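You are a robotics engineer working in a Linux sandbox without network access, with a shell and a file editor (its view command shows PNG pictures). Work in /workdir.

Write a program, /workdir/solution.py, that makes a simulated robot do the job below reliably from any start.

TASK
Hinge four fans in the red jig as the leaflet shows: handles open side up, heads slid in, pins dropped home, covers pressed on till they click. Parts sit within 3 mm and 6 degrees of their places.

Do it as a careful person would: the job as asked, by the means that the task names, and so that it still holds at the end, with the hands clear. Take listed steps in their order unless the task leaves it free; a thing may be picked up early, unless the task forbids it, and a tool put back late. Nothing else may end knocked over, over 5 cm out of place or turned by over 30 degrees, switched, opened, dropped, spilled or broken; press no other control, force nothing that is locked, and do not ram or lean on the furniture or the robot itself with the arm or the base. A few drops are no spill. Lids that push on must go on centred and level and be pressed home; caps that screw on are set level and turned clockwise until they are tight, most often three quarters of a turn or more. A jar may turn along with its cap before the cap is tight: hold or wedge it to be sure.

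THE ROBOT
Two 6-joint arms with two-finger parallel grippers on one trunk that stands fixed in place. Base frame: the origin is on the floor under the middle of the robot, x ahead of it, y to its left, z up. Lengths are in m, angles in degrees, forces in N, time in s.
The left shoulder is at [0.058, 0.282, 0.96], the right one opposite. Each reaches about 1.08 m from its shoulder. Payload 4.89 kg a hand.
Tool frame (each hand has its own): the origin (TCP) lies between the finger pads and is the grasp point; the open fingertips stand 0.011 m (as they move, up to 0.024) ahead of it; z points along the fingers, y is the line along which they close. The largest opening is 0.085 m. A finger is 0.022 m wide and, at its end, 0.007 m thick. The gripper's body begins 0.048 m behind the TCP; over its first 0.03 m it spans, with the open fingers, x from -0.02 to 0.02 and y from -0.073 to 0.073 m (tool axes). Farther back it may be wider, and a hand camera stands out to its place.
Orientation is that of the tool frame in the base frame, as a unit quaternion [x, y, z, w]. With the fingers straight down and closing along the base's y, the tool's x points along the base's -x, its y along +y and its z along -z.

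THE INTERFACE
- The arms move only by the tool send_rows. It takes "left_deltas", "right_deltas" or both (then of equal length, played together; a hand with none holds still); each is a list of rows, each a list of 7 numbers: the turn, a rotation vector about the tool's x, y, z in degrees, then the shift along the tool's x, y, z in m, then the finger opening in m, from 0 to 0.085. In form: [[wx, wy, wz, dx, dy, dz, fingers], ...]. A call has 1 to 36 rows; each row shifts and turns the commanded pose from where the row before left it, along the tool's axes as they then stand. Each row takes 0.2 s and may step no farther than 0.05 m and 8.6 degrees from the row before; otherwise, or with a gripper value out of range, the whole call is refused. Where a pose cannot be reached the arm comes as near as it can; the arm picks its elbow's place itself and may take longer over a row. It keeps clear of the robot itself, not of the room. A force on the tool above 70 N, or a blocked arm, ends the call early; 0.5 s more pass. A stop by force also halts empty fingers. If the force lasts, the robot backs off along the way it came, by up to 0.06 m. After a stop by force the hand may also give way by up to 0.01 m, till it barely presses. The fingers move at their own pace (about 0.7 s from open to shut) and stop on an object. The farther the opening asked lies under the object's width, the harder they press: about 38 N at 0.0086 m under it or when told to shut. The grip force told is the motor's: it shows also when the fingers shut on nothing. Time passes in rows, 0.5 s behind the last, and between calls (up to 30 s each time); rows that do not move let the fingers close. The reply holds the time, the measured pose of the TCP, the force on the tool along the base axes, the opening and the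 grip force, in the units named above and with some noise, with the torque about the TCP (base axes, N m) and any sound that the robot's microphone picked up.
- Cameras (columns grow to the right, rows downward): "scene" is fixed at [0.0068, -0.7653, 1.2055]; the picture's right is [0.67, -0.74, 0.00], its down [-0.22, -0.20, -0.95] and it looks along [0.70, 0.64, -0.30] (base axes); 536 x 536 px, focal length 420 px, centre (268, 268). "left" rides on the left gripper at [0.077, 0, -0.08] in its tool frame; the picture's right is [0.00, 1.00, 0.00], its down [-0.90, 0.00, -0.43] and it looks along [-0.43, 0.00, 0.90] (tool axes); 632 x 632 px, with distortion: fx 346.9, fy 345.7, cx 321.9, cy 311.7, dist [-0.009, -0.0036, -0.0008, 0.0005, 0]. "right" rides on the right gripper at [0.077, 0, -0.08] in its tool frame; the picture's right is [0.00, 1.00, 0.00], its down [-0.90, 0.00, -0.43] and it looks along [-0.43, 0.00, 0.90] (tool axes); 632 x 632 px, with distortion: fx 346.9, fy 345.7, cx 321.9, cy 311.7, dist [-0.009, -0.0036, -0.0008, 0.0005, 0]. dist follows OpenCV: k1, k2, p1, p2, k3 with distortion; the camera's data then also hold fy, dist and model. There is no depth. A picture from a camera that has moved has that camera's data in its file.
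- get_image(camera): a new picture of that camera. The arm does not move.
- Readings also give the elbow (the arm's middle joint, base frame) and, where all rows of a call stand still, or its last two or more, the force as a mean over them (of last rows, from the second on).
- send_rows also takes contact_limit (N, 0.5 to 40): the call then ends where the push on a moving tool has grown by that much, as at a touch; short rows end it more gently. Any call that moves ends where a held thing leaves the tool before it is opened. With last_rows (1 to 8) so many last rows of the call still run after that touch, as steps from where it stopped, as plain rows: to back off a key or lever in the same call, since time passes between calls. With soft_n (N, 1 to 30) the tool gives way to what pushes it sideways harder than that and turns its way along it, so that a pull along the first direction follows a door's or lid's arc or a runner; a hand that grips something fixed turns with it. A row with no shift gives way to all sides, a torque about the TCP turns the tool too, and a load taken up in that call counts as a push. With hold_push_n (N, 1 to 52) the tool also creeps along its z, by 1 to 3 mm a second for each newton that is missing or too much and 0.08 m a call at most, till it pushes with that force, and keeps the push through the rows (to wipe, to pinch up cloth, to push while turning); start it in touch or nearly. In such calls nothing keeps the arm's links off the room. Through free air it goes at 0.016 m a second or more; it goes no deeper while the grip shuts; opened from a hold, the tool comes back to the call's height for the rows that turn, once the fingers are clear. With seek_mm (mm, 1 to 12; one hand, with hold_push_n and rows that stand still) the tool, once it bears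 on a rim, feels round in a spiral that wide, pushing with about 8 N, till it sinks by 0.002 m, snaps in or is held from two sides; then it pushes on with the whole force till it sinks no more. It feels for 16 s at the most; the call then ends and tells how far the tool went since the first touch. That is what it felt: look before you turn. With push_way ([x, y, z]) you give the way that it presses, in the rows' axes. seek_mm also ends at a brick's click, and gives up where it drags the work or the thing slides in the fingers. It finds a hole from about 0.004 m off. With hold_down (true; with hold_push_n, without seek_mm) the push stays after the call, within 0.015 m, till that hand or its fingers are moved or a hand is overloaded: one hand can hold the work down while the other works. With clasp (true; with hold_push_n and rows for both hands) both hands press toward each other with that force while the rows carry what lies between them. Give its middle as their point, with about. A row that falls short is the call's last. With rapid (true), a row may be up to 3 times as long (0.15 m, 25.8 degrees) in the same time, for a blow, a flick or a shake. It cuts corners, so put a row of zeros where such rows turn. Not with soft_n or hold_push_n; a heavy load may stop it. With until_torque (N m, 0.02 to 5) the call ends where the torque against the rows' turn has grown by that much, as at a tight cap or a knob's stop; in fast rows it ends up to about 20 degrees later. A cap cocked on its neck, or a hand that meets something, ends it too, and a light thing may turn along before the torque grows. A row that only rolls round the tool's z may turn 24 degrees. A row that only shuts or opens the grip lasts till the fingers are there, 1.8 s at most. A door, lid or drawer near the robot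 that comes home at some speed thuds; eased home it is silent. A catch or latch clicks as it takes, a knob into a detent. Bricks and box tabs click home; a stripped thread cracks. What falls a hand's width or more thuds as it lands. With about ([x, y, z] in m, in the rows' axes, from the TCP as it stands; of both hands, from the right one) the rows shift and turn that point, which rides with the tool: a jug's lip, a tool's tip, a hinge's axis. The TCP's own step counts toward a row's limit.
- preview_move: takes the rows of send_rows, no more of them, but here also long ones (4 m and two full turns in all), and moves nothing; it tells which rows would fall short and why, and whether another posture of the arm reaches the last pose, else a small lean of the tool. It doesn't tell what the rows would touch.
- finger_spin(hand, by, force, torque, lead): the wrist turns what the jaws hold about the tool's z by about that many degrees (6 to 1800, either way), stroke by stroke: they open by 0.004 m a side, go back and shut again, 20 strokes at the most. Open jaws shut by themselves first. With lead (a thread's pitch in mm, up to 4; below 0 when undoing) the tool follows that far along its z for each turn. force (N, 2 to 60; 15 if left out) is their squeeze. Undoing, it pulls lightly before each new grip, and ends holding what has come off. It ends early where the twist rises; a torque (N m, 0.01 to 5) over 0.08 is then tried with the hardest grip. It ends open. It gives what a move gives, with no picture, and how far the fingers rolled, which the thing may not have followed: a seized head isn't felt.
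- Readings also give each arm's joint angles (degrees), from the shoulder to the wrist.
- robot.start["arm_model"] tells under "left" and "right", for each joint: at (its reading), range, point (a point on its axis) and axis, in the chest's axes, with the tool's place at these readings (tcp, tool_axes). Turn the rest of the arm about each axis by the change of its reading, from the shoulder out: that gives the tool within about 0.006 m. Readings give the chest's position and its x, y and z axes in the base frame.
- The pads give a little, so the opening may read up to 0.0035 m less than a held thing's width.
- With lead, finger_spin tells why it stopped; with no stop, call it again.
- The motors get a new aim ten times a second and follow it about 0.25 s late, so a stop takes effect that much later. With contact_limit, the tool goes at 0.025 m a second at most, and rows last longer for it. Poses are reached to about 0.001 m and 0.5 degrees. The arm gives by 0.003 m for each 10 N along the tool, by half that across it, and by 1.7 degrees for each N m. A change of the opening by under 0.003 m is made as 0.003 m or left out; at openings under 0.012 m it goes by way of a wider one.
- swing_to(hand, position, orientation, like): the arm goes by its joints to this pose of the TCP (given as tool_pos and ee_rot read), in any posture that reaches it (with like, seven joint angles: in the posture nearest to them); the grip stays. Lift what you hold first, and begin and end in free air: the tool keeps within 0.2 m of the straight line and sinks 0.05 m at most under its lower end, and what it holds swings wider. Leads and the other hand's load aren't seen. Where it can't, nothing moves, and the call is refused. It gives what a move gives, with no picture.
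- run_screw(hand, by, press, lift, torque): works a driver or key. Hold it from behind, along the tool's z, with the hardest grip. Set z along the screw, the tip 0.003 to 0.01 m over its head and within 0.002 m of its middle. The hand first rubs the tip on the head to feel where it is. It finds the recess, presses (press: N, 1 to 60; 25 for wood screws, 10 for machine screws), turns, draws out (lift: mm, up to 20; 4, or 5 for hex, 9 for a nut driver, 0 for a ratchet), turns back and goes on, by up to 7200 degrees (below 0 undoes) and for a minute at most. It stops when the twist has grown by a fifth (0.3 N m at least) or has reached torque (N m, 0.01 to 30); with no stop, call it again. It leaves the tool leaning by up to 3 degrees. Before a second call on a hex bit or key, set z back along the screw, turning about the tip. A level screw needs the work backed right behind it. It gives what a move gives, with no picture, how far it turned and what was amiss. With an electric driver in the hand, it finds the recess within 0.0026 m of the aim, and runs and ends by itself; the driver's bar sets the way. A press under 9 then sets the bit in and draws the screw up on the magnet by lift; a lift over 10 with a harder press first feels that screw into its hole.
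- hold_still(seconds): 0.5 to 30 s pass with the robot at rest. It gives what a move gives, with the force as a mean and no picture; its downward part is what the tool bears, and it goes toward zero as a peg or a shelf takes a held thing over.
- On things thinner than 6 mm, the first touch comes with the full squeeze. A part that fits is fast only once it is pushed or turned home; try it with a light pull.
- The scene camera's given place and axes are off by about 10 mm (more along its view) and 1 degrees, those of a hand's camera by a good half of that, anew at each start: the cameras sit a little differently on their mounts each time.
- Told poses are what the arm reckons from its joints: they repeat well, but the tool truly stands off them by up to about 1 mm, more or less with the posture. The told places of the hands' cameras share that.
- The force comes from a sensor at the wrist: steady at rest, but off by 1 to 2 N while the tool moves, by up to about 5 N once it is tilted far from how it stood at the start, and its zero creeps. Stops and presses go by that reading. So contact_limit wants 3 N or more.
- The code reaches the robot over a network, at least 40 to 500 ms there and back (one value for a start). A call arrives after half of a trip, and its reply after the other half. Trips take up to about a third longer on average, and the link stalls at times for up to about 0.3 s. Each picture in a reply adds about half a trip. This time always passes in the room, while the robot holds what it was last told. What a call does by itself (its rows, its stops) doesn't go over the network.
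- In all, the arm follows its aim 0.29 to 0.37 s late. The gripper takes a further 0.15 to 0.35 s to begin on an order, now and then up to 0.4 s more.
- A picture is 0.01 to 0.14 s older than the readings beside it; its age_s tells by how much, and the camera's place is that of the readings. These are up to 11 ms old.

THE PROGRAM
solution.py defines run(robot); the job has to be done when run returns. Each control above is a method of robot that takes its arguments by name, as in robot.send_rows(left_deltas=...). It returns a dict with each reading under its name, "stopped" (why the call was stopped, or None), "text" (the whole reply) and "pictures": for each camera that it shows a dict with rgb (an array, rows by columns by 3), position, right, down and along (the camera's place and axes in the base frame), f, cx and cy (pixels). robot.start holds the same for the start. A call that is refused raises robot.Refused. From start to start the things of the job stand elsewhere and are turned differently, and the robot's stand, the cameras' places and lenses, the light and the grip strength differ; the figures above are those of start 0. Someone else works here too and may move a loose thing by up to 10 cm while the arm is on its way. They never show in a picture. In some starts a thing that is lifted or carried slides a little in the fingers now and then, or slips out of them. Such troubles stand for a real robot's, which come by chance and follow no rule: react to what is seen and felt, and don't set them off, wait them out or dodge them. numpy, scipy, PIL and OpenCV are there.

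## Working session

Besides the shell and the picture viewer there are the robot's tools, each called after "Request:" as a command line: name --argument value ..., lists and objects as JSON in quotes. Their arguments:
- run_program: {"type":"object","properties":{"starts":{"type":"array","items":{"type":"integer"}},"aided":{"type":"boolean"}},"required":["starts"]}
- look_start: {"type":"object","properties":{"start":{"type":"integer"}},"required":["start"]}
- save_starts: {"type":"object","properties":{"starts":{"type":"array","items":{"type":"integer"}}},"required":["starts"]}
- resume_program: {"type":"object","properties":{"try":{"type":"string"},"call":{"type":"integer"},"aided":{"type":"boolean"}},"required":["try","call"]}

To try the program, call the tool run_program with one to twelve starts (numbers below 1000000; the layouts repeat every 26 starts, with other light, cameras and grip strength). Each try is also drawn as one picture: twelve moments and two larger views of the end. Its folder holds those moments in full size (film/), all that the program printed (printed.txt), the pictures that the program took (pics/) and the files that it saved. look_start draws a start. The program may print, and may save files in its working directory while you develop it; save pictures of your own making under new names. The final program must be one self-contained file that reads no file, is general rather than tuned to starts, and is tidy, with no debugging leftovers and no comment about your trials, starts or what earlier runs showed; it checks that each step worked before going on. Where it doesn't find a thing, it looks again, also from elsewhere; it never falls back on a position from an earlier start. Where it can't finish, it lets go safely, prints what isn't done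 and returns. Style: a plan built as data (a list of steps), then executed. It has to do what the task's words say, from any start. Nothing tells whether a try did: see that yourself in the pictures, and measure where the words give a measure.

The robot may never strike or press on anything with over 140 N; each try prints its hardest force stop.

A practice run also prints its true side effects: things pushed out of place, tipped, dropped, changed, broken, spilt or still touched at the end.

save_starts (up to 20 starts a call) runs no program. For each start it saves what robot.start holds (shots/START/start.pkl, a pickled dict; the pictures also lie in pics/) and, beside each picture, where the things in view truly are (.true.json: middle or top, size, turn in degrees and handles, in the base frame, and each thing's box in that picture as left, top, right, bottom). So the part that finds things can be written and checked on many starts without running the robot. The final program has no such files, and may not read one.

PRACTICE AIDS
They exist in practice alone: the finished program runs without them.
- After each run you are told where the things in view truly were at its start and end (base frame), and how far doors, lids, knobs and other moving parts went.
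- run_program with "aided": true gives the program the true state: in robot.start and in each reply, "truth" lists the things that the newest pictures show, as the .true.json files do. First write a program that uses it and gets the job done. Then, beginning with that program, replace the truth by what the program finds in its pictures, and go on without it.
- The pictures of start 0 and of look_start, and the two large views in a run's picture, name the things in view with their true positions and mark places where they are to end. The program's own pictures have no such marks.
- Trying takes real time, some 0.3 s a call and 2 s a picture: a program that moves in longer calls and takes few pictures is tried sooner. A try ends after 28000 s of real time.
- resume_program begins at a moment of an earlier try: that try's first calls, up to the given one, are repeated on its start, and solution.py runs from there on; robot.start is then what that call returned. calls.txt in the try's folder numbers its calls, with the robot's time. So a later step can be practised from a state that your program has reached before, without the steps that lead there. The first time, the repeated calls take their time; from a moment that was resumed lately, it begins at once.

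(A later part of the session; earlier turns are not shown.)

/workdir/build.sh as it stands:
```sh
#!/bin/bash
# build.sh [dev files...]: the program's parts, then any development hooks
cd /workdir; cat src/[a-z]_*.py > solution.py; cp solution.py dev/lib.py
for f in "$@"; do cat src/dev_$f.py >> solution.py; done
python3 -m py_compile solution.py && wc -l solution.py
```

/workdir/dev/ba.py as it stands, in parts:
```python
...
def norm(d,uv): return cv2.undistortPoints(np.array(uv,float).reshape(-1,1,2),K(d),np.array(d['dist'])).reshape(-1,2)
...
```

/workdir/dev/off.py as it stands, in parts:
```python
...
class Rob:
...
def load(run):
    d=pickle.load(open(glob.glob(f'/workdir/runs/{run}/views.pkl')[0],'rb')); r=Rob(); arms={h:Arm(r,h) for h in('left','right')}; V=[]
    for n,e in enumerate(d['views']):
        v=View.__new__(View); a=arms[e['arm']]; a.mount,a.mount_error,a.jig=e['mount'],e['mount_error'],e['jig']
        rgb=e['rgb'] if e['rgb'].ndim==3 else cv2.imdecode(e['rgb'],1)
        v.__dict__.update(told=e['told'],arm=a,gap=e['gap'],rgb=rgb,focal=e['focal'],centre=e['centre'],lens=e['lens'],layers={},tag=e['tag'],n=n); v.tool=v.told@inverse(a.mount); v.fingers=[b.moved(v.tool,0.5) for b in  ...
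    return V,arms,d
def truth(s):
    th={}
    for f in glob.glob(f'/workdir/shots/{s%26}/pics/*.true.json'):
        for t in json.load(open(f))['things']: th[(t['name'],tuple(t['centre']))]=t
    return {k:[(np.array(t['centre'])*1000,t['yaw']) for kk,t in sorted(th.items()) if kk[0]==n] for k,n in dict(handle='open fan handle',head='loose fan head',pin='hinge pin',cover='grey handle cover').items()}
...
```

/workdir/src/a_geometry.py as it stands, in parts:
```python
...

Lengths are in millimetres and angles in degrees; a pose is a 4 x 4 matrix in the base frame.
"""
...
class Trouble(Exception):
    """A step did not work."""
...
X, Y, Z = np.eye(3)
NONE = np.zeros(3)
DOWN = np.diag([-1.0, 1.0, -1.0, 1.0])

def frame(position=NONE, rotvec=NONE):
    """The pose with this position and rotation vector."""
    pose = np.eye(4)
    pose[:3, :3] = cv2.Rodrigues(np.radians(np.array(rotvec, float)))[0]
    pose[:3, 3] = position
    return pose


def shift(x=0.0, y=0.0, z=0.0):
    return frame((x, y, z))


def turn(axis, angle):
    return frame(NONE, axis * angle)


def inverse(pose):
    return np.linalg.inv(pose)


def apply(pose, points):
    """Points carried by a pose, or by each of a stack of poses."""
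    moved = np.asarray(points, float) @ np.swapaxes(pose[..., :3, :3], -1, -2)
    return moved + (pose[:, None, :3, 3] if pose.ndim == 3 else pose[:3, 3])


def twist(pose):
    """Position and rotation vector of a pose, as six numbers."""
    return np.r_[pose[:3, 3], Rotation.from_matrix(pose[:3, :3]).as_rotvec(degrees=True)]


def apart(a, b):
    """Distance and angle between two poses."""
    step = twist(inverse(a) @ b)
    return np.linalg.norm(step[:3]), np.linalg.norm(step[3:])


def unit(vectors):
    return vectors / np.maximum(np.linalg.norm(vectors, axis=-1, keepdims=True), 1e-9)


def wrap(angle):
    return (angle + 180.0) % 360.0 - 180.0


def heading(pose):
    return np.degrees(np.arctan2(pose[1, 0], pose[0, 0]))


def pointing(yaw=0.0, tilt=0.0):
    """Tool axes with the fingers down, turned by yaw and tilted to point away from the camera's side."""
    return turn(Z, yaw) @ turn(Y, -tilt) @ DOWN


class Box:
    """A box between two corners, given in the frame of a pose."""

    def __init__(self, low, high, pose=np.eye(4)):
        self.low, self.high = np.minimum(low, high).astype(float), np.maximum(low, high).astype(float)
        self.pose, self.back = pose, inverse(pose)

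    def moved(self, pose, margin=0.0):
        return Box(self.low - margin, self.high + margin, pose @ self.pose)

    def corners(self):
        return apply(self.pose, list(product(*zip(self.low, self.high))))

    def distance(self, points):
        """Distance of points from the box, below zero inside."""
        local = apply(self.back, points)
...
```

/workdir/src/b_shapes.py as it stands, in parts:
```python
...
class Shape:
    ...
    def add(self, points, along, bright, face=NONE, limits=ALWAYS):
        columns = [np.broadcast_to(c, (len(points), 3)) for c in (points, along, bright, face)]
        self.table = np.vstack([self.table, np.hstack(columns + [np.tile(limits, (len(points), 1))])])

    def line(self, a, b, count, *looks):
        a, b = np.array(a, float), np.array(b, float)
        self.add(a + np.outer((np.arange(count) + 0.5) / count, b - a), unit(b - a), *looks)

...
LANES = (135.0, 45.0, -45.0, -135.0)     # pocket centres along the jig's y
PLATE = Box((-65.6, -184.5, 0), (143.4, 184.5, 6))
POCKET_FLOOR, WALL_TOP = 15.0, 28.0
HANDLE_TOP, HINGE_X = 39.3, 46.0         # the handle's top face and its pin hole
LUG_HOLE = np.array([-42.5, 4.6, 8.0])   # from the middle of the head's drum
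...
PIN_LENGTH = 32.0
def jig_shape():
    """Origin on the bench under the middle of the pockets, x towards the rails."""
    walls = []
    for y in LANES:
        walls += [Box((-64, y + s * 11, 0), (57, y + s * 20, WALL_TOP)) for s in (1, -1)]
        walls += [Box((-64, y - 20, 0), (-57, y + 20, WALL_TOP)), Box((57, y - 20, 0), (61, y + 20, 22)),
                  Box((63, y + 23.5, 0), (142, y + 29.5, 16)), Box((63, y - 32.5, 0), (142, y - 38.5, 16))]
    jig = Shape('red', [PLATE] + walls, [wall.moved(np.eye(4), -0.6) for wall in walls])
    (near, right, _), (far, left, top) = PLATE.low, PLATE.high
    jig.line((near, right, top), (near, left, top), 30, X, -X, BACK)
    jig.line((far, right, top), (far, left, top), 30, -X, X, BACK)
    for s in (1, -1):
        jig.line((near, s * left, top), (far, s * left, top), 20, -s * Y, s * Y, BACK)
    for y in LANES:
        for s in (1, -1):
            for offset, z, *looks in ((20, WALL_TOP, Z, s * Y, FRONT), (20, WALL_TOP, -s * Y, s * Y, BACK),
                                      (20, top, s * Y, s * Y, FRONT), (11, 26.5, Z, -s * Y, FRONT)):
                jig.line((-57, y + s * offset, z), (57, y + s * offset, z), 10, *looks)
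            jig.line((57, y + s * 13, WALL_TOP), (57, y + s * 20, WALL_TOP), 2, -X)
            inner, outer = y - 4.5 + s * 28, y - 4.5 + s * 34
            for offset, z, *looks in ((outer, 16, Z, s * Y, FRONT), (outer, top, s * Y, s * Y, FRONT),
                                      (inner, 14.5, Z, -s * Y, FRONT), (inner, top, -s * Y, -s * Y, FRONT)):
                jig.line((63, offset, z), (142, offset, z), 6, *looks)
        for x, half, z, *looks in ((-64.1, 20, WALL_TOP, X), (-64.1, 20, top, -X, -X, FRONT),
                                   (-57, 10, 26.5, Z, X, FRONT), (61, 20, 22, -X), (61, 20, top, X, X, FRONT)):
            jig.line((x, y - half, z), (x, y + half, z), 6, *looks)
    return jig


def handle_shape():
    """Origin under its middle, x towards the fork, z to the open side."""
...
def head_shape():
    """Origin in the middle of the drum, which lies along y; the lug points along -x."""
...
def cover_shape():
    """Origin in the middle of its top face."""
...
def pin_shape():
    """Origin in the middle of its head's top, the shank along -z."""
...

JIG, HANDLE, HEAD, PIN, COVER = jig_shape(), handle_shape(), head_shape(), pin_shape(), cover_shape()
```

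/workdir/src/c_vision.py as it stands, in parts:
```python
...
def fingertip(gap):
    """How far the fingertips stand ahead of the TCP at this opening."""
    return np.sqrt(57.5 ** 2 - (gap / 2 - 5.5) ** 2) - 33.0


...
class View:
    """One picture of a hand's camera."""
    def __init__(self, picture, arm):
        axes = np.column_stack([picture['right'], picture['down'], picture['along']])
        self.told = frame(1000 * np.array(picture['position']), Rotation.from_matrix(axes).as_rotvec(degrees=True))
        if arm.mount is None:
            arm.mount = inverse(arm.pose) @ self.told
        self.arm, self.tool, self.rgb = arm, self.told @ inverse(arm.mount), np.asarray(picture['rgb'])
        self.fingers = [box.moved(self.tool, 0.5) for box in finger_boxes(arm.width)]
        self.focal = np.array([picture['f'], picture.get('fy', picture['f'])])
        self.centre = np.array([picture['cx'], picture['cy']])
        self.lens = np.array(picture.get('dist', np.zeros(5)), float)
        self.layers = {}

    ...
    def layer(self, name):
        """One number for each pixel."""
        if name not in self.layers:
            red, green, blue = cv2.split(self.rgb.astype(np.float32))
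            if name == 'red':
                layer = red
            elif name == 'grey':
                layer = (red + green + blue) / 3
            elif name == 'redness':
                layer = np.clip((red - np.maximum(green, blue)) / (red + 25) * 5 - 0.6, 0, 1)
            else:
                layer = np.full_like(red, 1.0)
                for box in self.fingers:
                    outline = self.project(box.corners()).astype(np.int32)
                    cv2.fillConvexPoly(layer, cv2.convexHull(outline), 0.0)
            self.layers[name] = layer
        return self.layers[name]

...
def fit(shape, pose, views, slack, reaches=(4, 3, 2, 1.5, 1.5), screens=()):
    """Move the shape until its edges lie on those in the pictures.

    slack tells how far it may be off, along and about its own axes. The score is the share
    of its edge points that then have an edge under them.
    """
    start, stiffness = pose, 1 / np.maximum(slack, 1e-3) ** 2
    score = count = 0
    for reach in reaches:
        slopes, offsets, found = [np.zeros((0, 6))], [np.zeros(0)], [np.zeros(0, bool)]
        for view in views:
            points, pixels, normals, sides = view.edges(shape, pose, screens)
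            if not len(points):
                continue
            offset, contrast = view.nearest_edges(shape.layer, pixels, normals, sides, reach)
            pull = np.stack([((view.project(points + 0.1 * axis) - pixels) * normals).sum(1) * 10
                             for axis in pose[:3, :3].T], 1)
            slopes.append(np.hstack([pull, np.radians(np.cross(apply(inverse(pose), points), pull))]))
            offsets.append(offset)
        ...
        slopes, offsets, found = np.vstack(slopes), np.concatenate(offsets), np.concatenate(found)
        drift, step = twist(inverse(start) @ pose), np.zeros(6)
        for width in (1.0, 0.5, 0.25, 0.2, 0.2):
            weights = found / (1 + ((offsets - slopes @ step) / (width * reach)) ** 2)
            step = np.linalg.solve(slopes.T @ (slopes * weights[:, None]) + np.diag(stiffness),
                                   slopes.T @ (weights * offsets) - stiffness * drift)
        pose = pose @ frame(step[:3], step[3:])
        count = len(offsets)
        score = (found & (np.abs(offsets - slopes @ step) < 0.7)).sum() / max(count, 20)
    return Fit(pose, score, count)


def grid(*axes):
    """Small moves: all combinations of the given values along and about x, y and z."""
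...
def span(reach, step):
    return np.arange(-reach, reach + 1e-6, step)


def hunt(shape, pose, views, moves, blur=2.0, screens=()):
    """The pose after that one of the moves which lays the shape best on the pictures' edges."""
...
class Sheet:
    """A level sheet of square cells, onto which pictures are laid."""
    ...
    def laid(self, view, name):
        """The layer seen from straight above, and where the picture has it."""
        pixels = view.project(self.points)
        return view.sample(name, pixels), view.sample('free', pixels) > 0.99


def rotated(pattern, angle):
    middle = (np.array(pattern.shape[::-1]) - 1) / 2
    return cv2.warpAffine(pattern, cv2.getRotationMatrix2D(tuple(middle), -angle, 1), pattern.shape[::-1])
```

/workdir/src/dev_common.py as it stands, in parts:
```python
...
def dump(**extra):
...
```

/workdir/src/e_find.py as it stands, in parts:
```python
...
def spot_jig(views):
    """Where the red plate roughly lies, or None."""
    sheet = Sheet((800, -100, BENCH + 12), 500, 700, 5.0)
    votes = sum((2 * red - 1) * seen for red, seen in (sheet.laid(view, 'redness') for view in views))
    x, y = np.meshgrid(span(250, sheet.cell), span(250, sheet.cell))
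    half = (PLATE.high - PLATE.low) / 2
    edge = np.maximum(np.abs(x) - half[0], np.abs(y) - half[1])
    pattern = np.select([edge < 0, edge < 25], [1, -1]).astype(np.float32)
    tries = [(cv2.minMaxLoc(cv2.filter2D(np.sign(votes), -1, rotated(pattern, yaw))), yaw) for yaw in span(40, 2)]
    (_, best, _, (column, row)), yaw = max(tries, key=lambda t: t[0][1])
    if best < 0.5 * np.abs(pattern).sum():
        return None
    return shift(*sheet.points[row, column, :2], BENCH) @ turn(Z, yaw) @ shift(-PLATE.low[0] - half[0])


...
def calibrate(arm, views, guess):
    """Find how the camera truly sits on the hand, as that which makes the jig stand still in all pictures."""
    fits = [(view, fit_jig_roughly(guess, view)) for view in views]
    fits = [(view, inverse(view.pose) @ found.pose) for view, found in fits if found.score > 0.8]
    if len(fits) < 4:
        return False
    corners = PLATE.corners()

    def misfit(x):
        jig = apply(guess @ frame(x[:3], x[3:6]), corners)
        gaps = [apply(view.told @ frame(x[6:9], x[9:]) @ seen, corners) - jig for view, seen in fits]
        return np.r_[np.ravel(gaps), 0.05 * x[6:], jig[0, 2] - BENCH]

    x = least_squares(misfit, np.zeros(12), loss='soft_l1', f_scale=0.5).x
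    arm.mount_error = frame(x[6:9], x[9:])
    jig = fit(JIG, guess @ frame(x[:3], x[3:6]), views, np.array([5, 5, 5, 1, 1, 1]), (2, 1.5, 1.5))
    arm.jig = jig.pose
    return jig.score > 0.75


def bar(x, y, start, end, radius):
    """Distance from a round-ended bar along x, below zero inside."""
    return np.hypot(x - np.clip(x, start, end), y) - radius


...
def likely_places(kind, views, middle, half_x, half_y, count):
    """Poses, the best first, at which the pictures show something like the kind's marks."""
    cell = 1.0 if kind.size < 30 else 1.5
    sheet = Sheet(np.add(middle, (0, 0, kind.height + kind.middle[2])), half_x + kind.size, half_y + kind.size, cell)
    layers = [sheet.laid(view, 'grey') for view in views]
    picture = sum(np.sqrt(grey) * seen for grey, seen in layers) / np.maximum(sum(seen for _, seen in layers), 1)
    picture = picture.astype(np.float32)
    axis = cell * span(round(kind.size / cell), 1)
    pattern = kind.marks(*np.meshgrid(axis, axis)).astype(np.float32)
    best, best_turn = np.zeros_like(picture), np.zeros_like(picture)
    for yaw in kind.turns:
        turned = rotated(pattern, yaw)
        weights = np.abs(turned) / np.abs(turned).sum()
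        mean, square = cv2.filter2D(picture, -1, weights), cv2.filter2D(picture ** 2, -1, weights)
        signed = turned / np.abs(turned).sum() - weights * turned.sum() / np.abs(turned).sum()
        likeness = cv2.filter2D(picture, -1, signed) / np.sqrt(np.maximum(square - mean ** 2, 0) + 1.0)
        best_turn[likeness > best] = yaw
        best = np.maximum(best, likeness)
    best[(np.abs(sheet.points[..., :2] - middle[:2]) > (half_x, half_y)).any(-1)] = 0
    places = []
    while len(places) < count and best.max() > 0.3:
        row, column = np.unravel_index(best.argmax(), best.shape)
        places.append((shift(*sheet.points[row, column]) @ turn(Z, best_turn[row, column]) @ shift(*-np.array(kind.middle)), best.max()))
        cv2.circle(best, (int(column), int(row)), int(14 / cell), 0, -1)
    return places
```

View /workdir/dev/o.png

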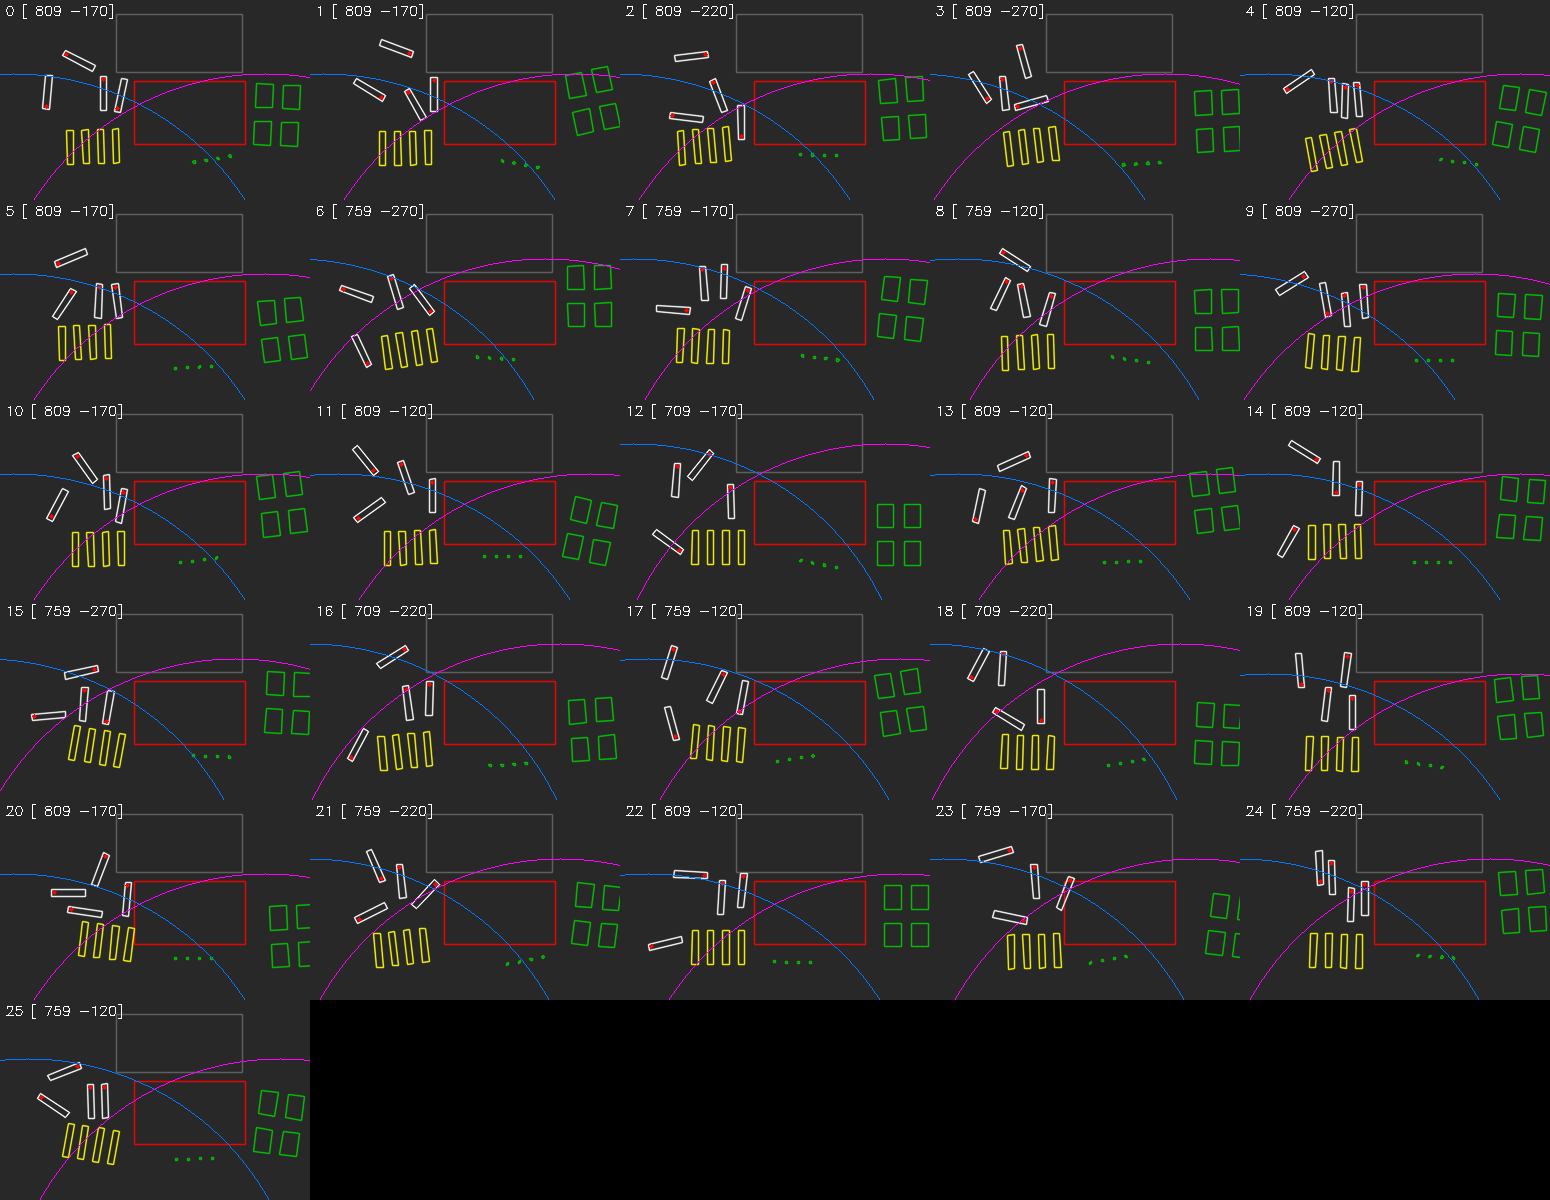

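```bash
cd /workdir; cp -r src dev/src_v1; python3 - <<'E'
import pickle
j=pickle.load(open('dev/jigs.pkl','rb')); j.update({20:(809,-220),23:(759,-220),24:(759,-270)}); pickle.dump(j,open('dev/jigs.pkl','wb'))
s=open('src/a_geometry.py').read()
s=s.replace("Lengths are in millimetres and angles in degrees; a pose is a 4 x 4 matrix in the base frame.",
"Lengths are in millimetres and angles in degrees; a pose is a 4 x 4 matrix. Once the jig is\nfound, everything is reckoned in its frame: z up from the bench, x away from the robot.")
s=s.replace("NONE = np.zeros(3)\n","NONE, ORIGIN = np.zeros(3), np.eye(4)\n").replace("pose=np.eye(4)):","pose=ORIGIN):")
s=s.replace("""        self.pose, self.back = pose, inverse(pose)

    def moved(self, pose, margin=0.0):
        return Box(self.low - margin, self.high + margin, pose @ self.pose)

    def corners(self):
        return apply(self.pose, list(product(*zip(self.low, self.high))))
""","""        self.pose, self.back = pose, inverse(pose)
        self.corners = apply(pose, list(product(*zip(self.low, self.high))))

    def moved(self, pose, margin=0.0):
        return Box(self.low - margin, self.high + margin, pose @ self.pose)

    def lattice(self, step=14.0):
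        counts = np.ceil((self.high - self.low) / step).astype(int) + 1
        return apply(self.pose, list(product(*map(np.linspace, self.low, self.high, counts))))
""")
s=s.rstrip('\n')+'''


def room_round(points, sizes, obstacles):
    """For each row of balls, the least distance of any of them from the obstacles, up to 30."""
    flat, sizes = points.reshape(-1, 3), np.broadcast_to(sizes, points.shape[:2]).ravel()
    room, bottoms = np.full(len(flat), 30.0), flat[:, 2] - sizes
    for box in obstacles:
        low, high = box.corners.min(0), box.corners.max(0)
        near = np.flatnonzero((bottoms < high[2] + 30) & (flat[:, 1] > low[1] - 75) & (flat[:, 1] < high[1] + 75))
        room[near] = np.minimum(room[near], box.distance(flat[near]) - sizes[near])
    return room.reshape(points.shape[:2]).min(1)


'''
open('src/a_geometry.py','w').write(s)
s=open('src/b_shapes.py').read()
s=s.replace("wall.moved(np.eye(4), -0.6)","wall.moved(ORIGIN, -0.6)")
s=s.replace("\nJIG, HANDLE, HEAD, PIN, COVER = jig_shape(), handle_shape(), head_shape(), pin_shape(), cover_shape()\n","\nJIG = jig_shape()\n")
open('src/b_shapes.py','w').write(s)
s=open('src/c_vision.py').read()
s=s.replace("box.corners()","box.corners")
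s=s.replace("""        self.told = frame(1000 * np.array(picture['position']), Rotation.from_matrix(axes).as_rotvec(degrees=True))
""","""        self.told = arm.placed(picture['position'], Rotation.from_matrix(axes))
""")
s=s.replace("""        slopes, offsets, found = [np.zeros((0, 6))], [np.zeros(0)], [np.zeros(0, bool)]
""","""        slopes, offsets, found = [np.zeros((0, 6))], [np.zeros(0)], [np.zeros(0, bool)]
""")
s=s.replace("""        score = (found & (np.abs(offsets - slopes @ step) < 0.7)).sum() / max(count, 20)
""","""        near = np.maximum(0.7, 0.3 * np.linalg.norm(slopes[:, :3], axis=1))
        score = (found & (np.abs(offsets - slopes @ step) < near)).sum() / max(count, 20)
""")
open('src/c_vision.py','w').write(s)
E
cat > src/d_arm.py <<'E'
# ---------------------------------------------------------------------------- the arms

UPPER_ARM, FOREARM, SIDEWAYS, WRIST, HAND = 425.0, 392.0, 134.0, 100.0, 242.0
FULL_STRETCH = 809.0      # shoulder to wrist, short of a straight elbow
OPEN = 85.0
BENCH = 760.0             # about the height of the bench; the jig then tells it exactly
ROOM = 12.0               # kept free round the arm and its load on the way


def hand_balls(gap):
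    """Balls (x, y, z, radius) that fill the gripper, its camera and its flange, in the tool frame."""
    inner, tip = gap / 2, fingertip(gap)
    finger = [(x, inner + 3.5, tip - 3.2, 3.6) for x in (-7.8, -2.6, 2.6, 7.8)]
    finger += [(x, inner + 6, tip - back, 6) for x in (-6, 0, 6) for back in (12, 19, 26, 33)]
    finger += [(x, inner + out, tip - back, 9) for x in (-5, 5) for out, back in ((9, 42), (17, 46), (24, 51))]
    finger += [(x, inner + 7, tip - 45, 7) for x in (-13, 13)]
    finger += [(0, 0.5 * inner + 36, tip - 64, 14), (0, 55, -78, 17), (0, 20, -72, 22)]
    body = [(0, 0, z, 42) for z in range(-95, -245, -25)]
    body += [(x, y, z, 18) for x, z in ((81, -88), (86, -99), (65, -108), (48, -115)) for y in (-4, 4)]
    body += [(-42, y, z, 20) for y in (-6, 6) for z in (-92, -104)]
    return np.array(finger + [(x, -y, z, r) for x, y, z, r in finger] + body, float)


class Arm:
    """One arm: where it can go, how it gets there, what it holds and what it last felt."""

    def __init__(self, robot, name):
        self.robot, self.name, self.side = robot, name, 1 if name == 'left' else -1
        self.origin = ORIGIN
        self.base = 1000 * np.add(robot.start['chest position'], robot.start['arm_model'][name]['point'][0])
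        self.home = shift(*self.base + (420, 0, 170)) @ pointing()
        self.heard = ''
        self.read(robot.start)
        self.aim, self.gap = self.pose, min(self.width, OPEN)
        self.mount, self.mount_error = None, ORIGIN
        self.load, self.grasp = None, None
        self.reckon_from(shift(z=BENCH))

    def reckon_from(self, origin):
        """From now on give all poses in the frame of this one."""
        back = inverse(origin)
        self.origin, self.home, self.pose, self.aim = (back @ p for p in (self.origin, self.home, self.pose, self.aim))
        self.base = apply(back, self.base)

    def placed(self, position, rotation):
        return self.origin @ frame(1000 * np.array(position), rotation.as_rotvec(degrees=True))

    def read(self, reply):
        own = {key[len(self.name) + 1:]: value for key, value in reply.items() if key.startswith(self.name)}
        self.pose = self.placed(own['tool_pos'], Rotation.from_quat(own['ee_rot']))
        self.width, self.force, self.stopped = 1000 * own['grip_width'], np.array(own['ft_force']), reply['stopped']
        self.heard += ' '.join(line for line in reply['text'].splitlines() if line.startswith('heard'))

    def joints(self, poses):
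        """For a stack of tool poses: the reach to spare (below zero: none), and points along the links."""
        z = poses[:, :3, 2]
        centre = poses[:, :3, 3] - HAND * z - self.base
        radius = np.sqrt(np.maximum(centre[:, 0] ** 2 + centre[:, 1] ** 2 - SIDEWAYS ** 2, 1.0))
        azimuth = np.arctan2(centre[:, 1], centre[:, 0]) + self.side * np.arctan2(SIDEWAYS, radius)
        left = np.stack([-np.sin(azimuth), np.cos(azimuth), 0 * azimuth], 1)
        link = unit(np.cross(z, left))
        inner = centre - WRIST * link
        outer = inner + self.side * SIDEWAYS * left
        stretch = np.linalg.norm(outer, axis=1, keepdims=True)
        share = np.minimum((stretch ** 2 + UPPER_ARM ** 2 - FOREARM ** 2) / (2 * stretch), UPPER_ARM)
        elbow = unit(outer) * share + np.cross(unit(outer), left) * np.sqrt(UPPER_ARM ** 2 - share ** 2)
        roll = np.degrees(np.arccos(np.clip(-(poses[:, :3, 0] * link).sum(1), -1, 1)))
        spare = np.min([FULL_STRETCH - stretch[:, 0], stretch[:, 0] - 250, 5 * (171 - roll)], 0)
        links = ((elbow, outer, 12), (outer + self.side * 15 * left, inner, 5), (inner, centre, 4))
        return spare, self.base + np.stack([a + k * (b - a) for a, b, n in links for k in np.linspace(0, 1, n)], 1)

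    def spare_reach(self, *poses):
        return self.joints(np.array(poses))[0].min()

    def clearance(self, poses, balls, obstacles):
        """For each pose, the least distance of the links and of the hand's balls from the obstacles."""
        poses = np.array(poses)
        links = self.joints(poses)[1]
        sizes = np.r_[balls[:, 3], np.full(links.shape[1], 46.0)]
        return room_round(np.concatenate([apply(poses, balls[:, :3]), links], 1), sizes, obstacles)

    def bulk(self):
        """The hand's balls together with its load."""
        if self.load is None:
            return hand_balls(self.gap)
        points = apply(inverse(self.grasp), self.load.hull())
        return np.vstack([hand_balls(self.width), np.c_[points, np.zeros(len(points))]])

    def between(self, a, b, step=40.0):
        """Poses on the straight way from a to b, with the hand rolling the way round that its joint allows."""
        ends = []
        for pose in (a, b):
            lean = unit(np.cross(-Z, pose[:3, 2])) * np.degrees(np.arccos(np.clip(-pose[2, 2], -1, 1)))
            out = pose[:3, 3] - HAND * pose[:3, 2] - self.base
            ahead = np.degrees(np.arctan2(out[1], out[0]) + self.side * SIDEWAYS / np.hypot(*out[:2]))
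            ends.append(np.r_[pose[:3, 3], lean, ahead + wrap(heading(frame(NONE, -lean) @ pose @ DOWN) - ahead)])
        change = ends[1] - ends[0]
        count = int(max(np.linalg.norm(change[:3]) / step, np.linalg.norm(change[3:]) / 7.5)) + 1
        states = [ends[0] + change * (k + 1) / count for k in range(count)]
        return [frame(state[:3], state[3:6]) @ pointing(state[6]) for state in states]

    def drawn_in(self, pose, least=0.0):
        """The pose moved towards the arm's base: by least, and on until it is within reach."""
        inward = unit((self.base - pose[:3, 3]) * (1, 1, 0))
        poses = np.tile(pose, (80, 1, 1))
        poses[:, :3, 3] += np.outer(least + 4.0 * np.arange(80), inward)
        return poses[np.argmax(self.joints(poses)[0] > 0)]

    def route(self, goal, obstacles):
        """A way to the goal: straight up till all is clear, across, and straight down. None if there is none."""
        balls, shafts = self.bulk(), []
        for end in (self.aim, goal):
            shaft = [end] + [self.drawn_in(shift(z=rise) @ end) for rise in range(5, 125, 5)]
            shafts.append(shaft[:1 + np.argmax(self.clearance(shaft, balls, obstacles) > ROOM)])
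        tops = [shaft[-1] for shaft in shafts]
        needed = min(ROOM, self.clearance(tops, balls, obstacles).min()) - 1
        low = min(top[2, 3] for top in tops)
        for rise, inward in [(rise, inward) for rise in (0, 15, 30, 50, 80, 120, 190, 280) for inward in (0, 90, 200)]:
            lifted = [self.drawn_in(shift(z=max(low + rise - top[2, 3], 0)) @ top, inward) for top in tops]
            way = []
            for a, b in zip([tops[0]] + lifted, lifted + [tops[1]]):
                if max(apart(a, b)) > 0.01:
                    way += [self.drawn_in(pose) for pose in self.between(a, b, 25.0)] + [b]
            if self.spare_reach(goal, *way) > 0 and self.clearance(way + tops, balls, obstacles).min() > needed:
                return shafts[0][3::3] + tops[:1] * 2 * (len(shafts[0]) > 1) + way + shafts[1][::-3] + [goal]
        return None

    def play(self, poses, rest=0, **options):
        """Send the tool through the poses; False if the move was stopped on the way."""
        rows, aims = [], [self.aim]
        for pose in list(poses) + [poses[-1] if poses else self.aim] * rest:
            distance, angle = apart(aims[-1], pose)
            for part in [pose] if distance < 48 and angle < 8.4 else self.between(aims[-1], pose):
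                step = twist(inverse(aims[-1]) @ part)
                rows.append([*map(float, step[3:]), *map(float, step[:3] / 1000), self.gap / 1000])
                aims.append(part)
        for first in range(0, len(rows), 36):
            self.read(self.robot.send_rows(**{self.name + '_deltas': rows[first:first + 36]}, **options))
            if self.stopped:
                self.aim = self.pose
                return False
        # The rows are steps, so the aim kept here is drawn to where the tool has come to rest.
        lag = twist(inverse(aims[-1]) @ self.pose)
        share = 0.0 if not rest else 1.0 if np.linalg.norm(lag[:3]) > 1.5 else 0.4
        self.aim = aims[-1] @ frame(share * lag[:3], share * lag[3:])
        return True

    def slide(self, goal, step=20.0, rest=0, **options):
        return self.play(self.between(self.aim, goal, step), rest, **options)

    def set_fingers(self, gap):
        self.gap = float(np.clip(gap, 0, OPEN))
        return self.play([], rest=3)

    def travel(self, goal, obstacles):
        """Go to the goal through free air."""
        way = self.route(goal, obstacles)
        if way is None:
            raise Trouble(f'the {self.name} arm finds no free way')
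        arrived = self.play(way, rest=2)
        if arrived and apart(self.pose, goal)[0] > 1.5:
            arrived = self.slide(goal, rest=2)
        if not arrived or apart(self.pose, goal)[0] > 4:
            raise Trouble(f'the {self.name} arm was held up: {self.stopped}')

    def look(self):
        view = View(self.robot.get_image(camera=self.name)['pictures'][self.name], self)
        self.pose = view.tool
        return view

    def viewpoint(self, target, distance, yaw=0.0, tilt=0.0):
        """The tool pose within reach from which the camera best looks at the target."""
        turned = pointing(yaw, tilt)
        camera = turned @ self.mount
        return self.drawn_in(shift(*(target - distance * camera[:3, 2] - camera[:3, 3])) @ turned)


E
cat > src/e_parts.py <<'E'
# ---------------------------------------------------------------------------- the parts

def bar(x, y, start, end, radius):
    """Distance from a round-ended bar along x, below zero inside."""
    return np.hypot(x - np.clip(x, start, end), y) - radius


class Part:
    """A part in the pose in which it was last seen. Each kind of part tells:

    marks, face, size, turns  light and dark marks on a level face, its middle and size, the turns to try
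    supply, height, stand     where such parts are laid out (x, y, half sizes), how high, and on what
    distance, slack, good     from how far to look, how far a guess may be off, the score of a true fit
    width, tips, tilts        its width in the jaws, where the fingertips may lie, how the hand may lean
    seat, entry, held_to      its place on the handle; from where it goes in, and where it is let go
    """
    stand, spins, held_to = (), (0,), ORIGIN

    def __init__(self, pose):
        self.pose, self.lane = pose, None

    def boxes(self, margin=0.0):
        return [box.moved(self.pose, margin) for box in self.shape.solids]

    @classmethod
    def hull(cls):
        return np.vstack([box.lattice() for box in cls.shape.solids])

    @classmethod
    def grasps(cls):
        """Tool poses in the part's frame, and how much each is disliked."""
        choices = list(product(cls.tips, (0, 180), cls.tilts))
        poses = [shift(*tip) @ pointing(yaw, tilt) @ shift(z=-fingertip(cls.width)) for tip, yaw, tilt in choices]
        return np.array(poses), np.array([(tip[0] / 25) ** 2 + yaw / 360 + (tilt / 25) ** 2 for tip, yaw, tilt in choices])

    @classmethod
    def fitted(cls, pose, views, screens=()):
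        return fit(cls.shape, pose, views, np.array(cls.slack), (4, 3, 2, 1.5, 1.5), screens)


class Handle(Part):
    name, shape = 'handle', handle_shape()
    face, size, turns = (0, 0, HANDLE_TOP), 62, range(0, 360, 5)
    supply, height = (80, 370, 230, 200), 0.0
    distance, slack, good = 320, (3, 3, 0.7, 0.3, 0.3, 4), 0.75
    width, tips, tilts = 21.0, [(x, 0, HANDLE_TOP - 16) for x in (-20, 0, 18)], (-15, 0, 12, 24, 35)
    seat, entry = ORIGIN, shift(z=24)

    @staticmethod
    def marks(x, y):
        top, hole = bar(x, y, -46, 46, 10.5), bar(x, y, HINGE_X, HINGE_X, 3.9)
        return np.select([hole < 0, (np.abs(x + 18) < 33) & (np.abs(y) < 4.3), top < 0, top < 4], [-3, -1.2, 1, -0.4])


class Head(Part):
    name, shape = 'head', head_shape()
    face, size, turns = LUG_HOLE, 22, range(0, 360, 15)
    supply, height = (20, -320, 170, 150), 32.0
    stand = [Box((-68, -50, -32), (60, 50, -26)), Box((-50, -4, -32), (-34, 13, -8))]
    distance, slack, good = 280, (3, 3, 1, 0.5, 2, 8), 0.6
    width, tips, tilts = 55.0, [(0, 0, -8)], (0, 8, 15, 21, 27)
    seat, entry = shift(HINGE_X - LUG_HOLE[0], -LUG_HOLE[1], 19.3), shift(24, 0, 20)

    @staticmethod
    def marks(x, y):
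        lug, hole = bar(x, y, 0, 12, 7.0), np.hypot(x, y)
        return np.select([hole < 2.2, hole < 3.4, lug < 0, (lug < 7) & (x < 6)], [-14, 0, 1, -0.25])

    @classmethod
    def fitted(cls, pose, views, screens=()):
        swings = shift(*LUG_HOLE) @ grid([0], [0], [0], [0], [0], span(30, 1.5)) @ shift(*-LUG_HOLE)
        fits = [super(Head, cls).fitted(guess, views, screens) for guess in (pose, hunt(cls.shape, pose, views, swings))]
        return max(fits, key=lambda found: found.score)


class Pin(Part):
    name, shape = 'pin', pin_shape()
    face, size, turns = NONE, 10, [0]
    supply, height = (-125, 0, 70, 200), 36.0
    stand = [Box((-24, -24, -36), (24, 24, -18))]
    distance, slack, good = 210, (2, 2, 0.7, 1, 1, 0.01), 0.45
    width, tips, tilts, spins = 7.0, [(0, 0, -7)], (0, 8, 16), (0, -25, 25, -50, 50)
    seat, entry, held_to = shift(HINGE_X, 0, HANDLE_TOP), shift(z=PIN_LENGTH + 7), shift(z=12)

    @staticmethod
    def marks(x, y):
        return np.select([np.hypot(x, y) < 3.3, np.hypot(x, y) < 4.5, np.hypot(x, y) < 9], [1, 0, -0.2])


class Cover(Part):
    name, shape = 'cover', cover_shape()
    face, size, turns = NONE, 68, range(-90, 90, 5)
    supply, height = (-80, 330, 110, 180), 17.0
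    stand = [Box((-48, -34, -17), (48, 34, -11)), Box((-48, -34, -17), (-28, 34, -3)), Box((28, -34, -17), (48, 34, -3))]
    distance, slack, good = 300, (3, 3, 0.7, 0.3, 0.3, 4), 0.75
    width, tips, tilts = 20.4, [(0, 0, -3.5)], (0, 5, 10)
    seat, entry = shift(z=HANDLE_TOP + 3), shift(0, -24, 16)

    @staticmethod
    def marks(x, y):
        top = bar(x, y, -46, 46, 10.3)
        return np.select([top < 0, top < 2, top < 10], [1, 0, -1])


KINDS = Handle, Head, Pin, Cover


E
cat > src/f_find.py <<'E'
# ---------------------------------------------------------------------------- finding things

def spot_jig(views):
    """Where the red plate roughly lies, or None."""
    sheet = Sheet((800, -100, 12), 500, 700, 5.0)
    votes = sum((2 * red - 1) * seen for red, seen in (sheet.laid(view, 'redness') for view in views))
    x, y = np.meshgrid(span(250, sheet.cell), span(250, sheet.cell))
    half = (PLATE.high - PLATE.low) / 2
    edge = np.maximum(np.abs(x) - half[0], np.abs(y) - half[1])
    pattern = np.select([edge < 0, edge < 25], [1, -1]).astype(np.float32)
    tries = [(cv2.minMaxLoc(cv2.filter2D(np.sign(votes), -1, rotated(pattern, yaw))), yaw) for yaw in span(40, 2)]
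    (_, best, _, (column, row)), yaw = max(tries, key=lambda t: t[0][1])
    if best < 0.5 * np.abs(pattern).sum():
        return None
    return shift(*sheet.points[row, column, :2]) @ turn(Z, yaw) @ shift(-PLATE.low[0] - half[0])


def fit_jig_roughly(view):
    """The jig in one picture, where it may be a finger's width off the origin."""
    pose = hunt(JIG, ORIGIN, [view], grid(span(18, 3), span(18, 3), span(16, 8), [0], [0], span(3, 1.5)), 3.0)
    pose = hunt(JIG, pose, [view], grid(span(4, 2), span(3, 1.5), span(6, 3), span(1, 1), span(1, 1), span(1, 0.5)))
    return fit(JIG, pose, [view], np.array([20, 20, 20, 2, 2, 4]), (5, 4, 3, 2, 1.5, 1.5))


def calibrate(arm, views):
    """Find how the camera truly sits on the hand, as that which makes the jig stand still in all pictures."""
    fits = [(view, fit_jig_roughly(view)) for view in views]
    fits = [(view, inverse(view.pose) @ found.pose) for view, found in fits if found.score > 0.8]
    if len(fits) < 4:
        return False

    def misfit(x):
        jig = apply(frame(x[:3], x[3:6]), PLATE.corners)
        gaps = [apply(view.told @ frame(x[6:9], x[9:]) @ seen, PLATE.corners) - jig for view, seen in fits]
        return np.r_[np.ravel(gaps), 0.05 * x[6:], jig[0, 2]]

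    x = least_squares(misfit, np.zeros(12), loss='soft_l1', f_scale=0.5).x
    arm.mount_error = frame(x[6:9], x[9:])
    jig = fit(JIG, frame(x[:3], x[3:6]), views, np.array([5, 5, 5, 1, 1, 1]), (2, 1.5, 1.5))
    if jig.score > 0.75:
        arm.reckon_from(jig.pose)
    return jig.score > 0.75


def likely_places(kind, views, area, count):
    """Poses, the best first, at which the pictures show something like the kind's marks."""
    x, y, half_x, half_y = area
    cell = 1.0 if kind.size < 30 else 1.5
    sheet = Sheet((x, y, kind.height + kind.face[2]), half_x + kind.size, half_y + kind.size, cell)
    layers = [sheet.laid(view, 'grey') for view in views]
    picture = sum(np.sqrt(grey) * seen for grey, seen in layers) / np.maximum(sum(seen for _, seen in layers), 1)
    picture = picture.astype(np.float32)
    axis = cell * span(round(kind.size / cell), 1)
    pattern = kind.marks(*np.meshgrid(axis, axis)).astype(np.float32)
    best, best_turn = np.zeros_like(picture), np.zeros_like(picture)
    for yaw in kind.turns:
        turned = rotated(pattern, yaw)
        weights = np.abs(turned) / np.abs(turned).sum()
        mean, square = cv2.filter2D(picture, -1, weights), cv2.filter2D(picture ** 2, -1, weights)
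        signed = turned / np.abs(turned).sum() - weights * turned.sum() / np.abs(turned).sum()
        likeness = cv2.filter2D(picture, -1, signed) / np.sqrt(np.maximum(square - mean ** 2, 0) + 1.0)
        best_turn[likeness > best] = yaw
        best = np.maximum(best, likeness)
    best[(np.abs(sheet.points[..., :2] - (x, y)) > (half_x, half_y)).any(-1)] = 0
    places = []
    while len(places) < count and best.max() > 0.3:
        row, column = np.unravel_index(best.argmax(), best.shape)
        places.append(shift(*sheet.points[row, column]) @ turn(Z, best_turn[row, column]) @ shift(*-np.array(kind.face)))
        cv2.circle(best, (int(column), int(row)), int(14 / cell), 0, -1)
    return places


def find_parts(kind, views, area, known):
    """The parts of a kind that the pictures show in the area, the surest first, apart from those known."""
    fits = [kind.fitted(pose, views) for pose in likely_places(kind, views, area, 12)]
    parts = list(known)
    for found in sorted(fits, key=lambda found: -found.score):
        if found.score > kind.good and all(apart(part.pose, found.pose)[0] > 0.9 * kind.width for part in parts):
            parts.append(kind(found.pose))
    return parts[len(known):]


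E
rm src/e_find.py
cat > src/g_moves.py <<'E'
# ---------------------------------------------------------------------------- choosing a carry

BACK_OFF, LIFT = 45.0, 35.0     # the straight way onto a part, and up with it
STAGE_COST = 6.0                # of setting a part down on the way to take it anew
BENCH_EDGE = -175.0

Move = namedtuple('Move', 'cost part arm grasp start opening end final')


def strain(arm, tools, gap, obstacles):
    """For each tool pose a cost that grows as reach and room run short, endless where they run out."""
    backed = tools @ shift(z=-BACK_OFF)
    spare = np.min([arm.joints(poses)[0] for poses in (tools, backed, shift(z=LIFT) @ tools)], 0)
    cost, within = np.full(len(tools), np.inf), spare > 3
    if within.any():
        room = np.minimum(*(arm.clearance(poses[within], hand_balls(gap), obstacles) for poses in (tools, backed)))
        cost[within] = np.where(room > 0.8, 1.5 * np.exp(-spare[within] / 15) + 3 * np.exp(-room / 2.5), np.inf)
    return cost


def strains(arms, kind, poses, gap, obstacles):
    """A table of costs: a row for each pose of the part, a column for each arm and grasp."""
    grasps, dislike = kind.grasps()
    tools = (np.array(poses)[:, None] @ grasps).reshape(-1, 4, 4)
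    return np.hstack([strain(arm, tools, gap, obstacles).reshape(len(poses), -1) + dislike / 2 for arm in arms])


def standing_room(kind, poses, obstacles):
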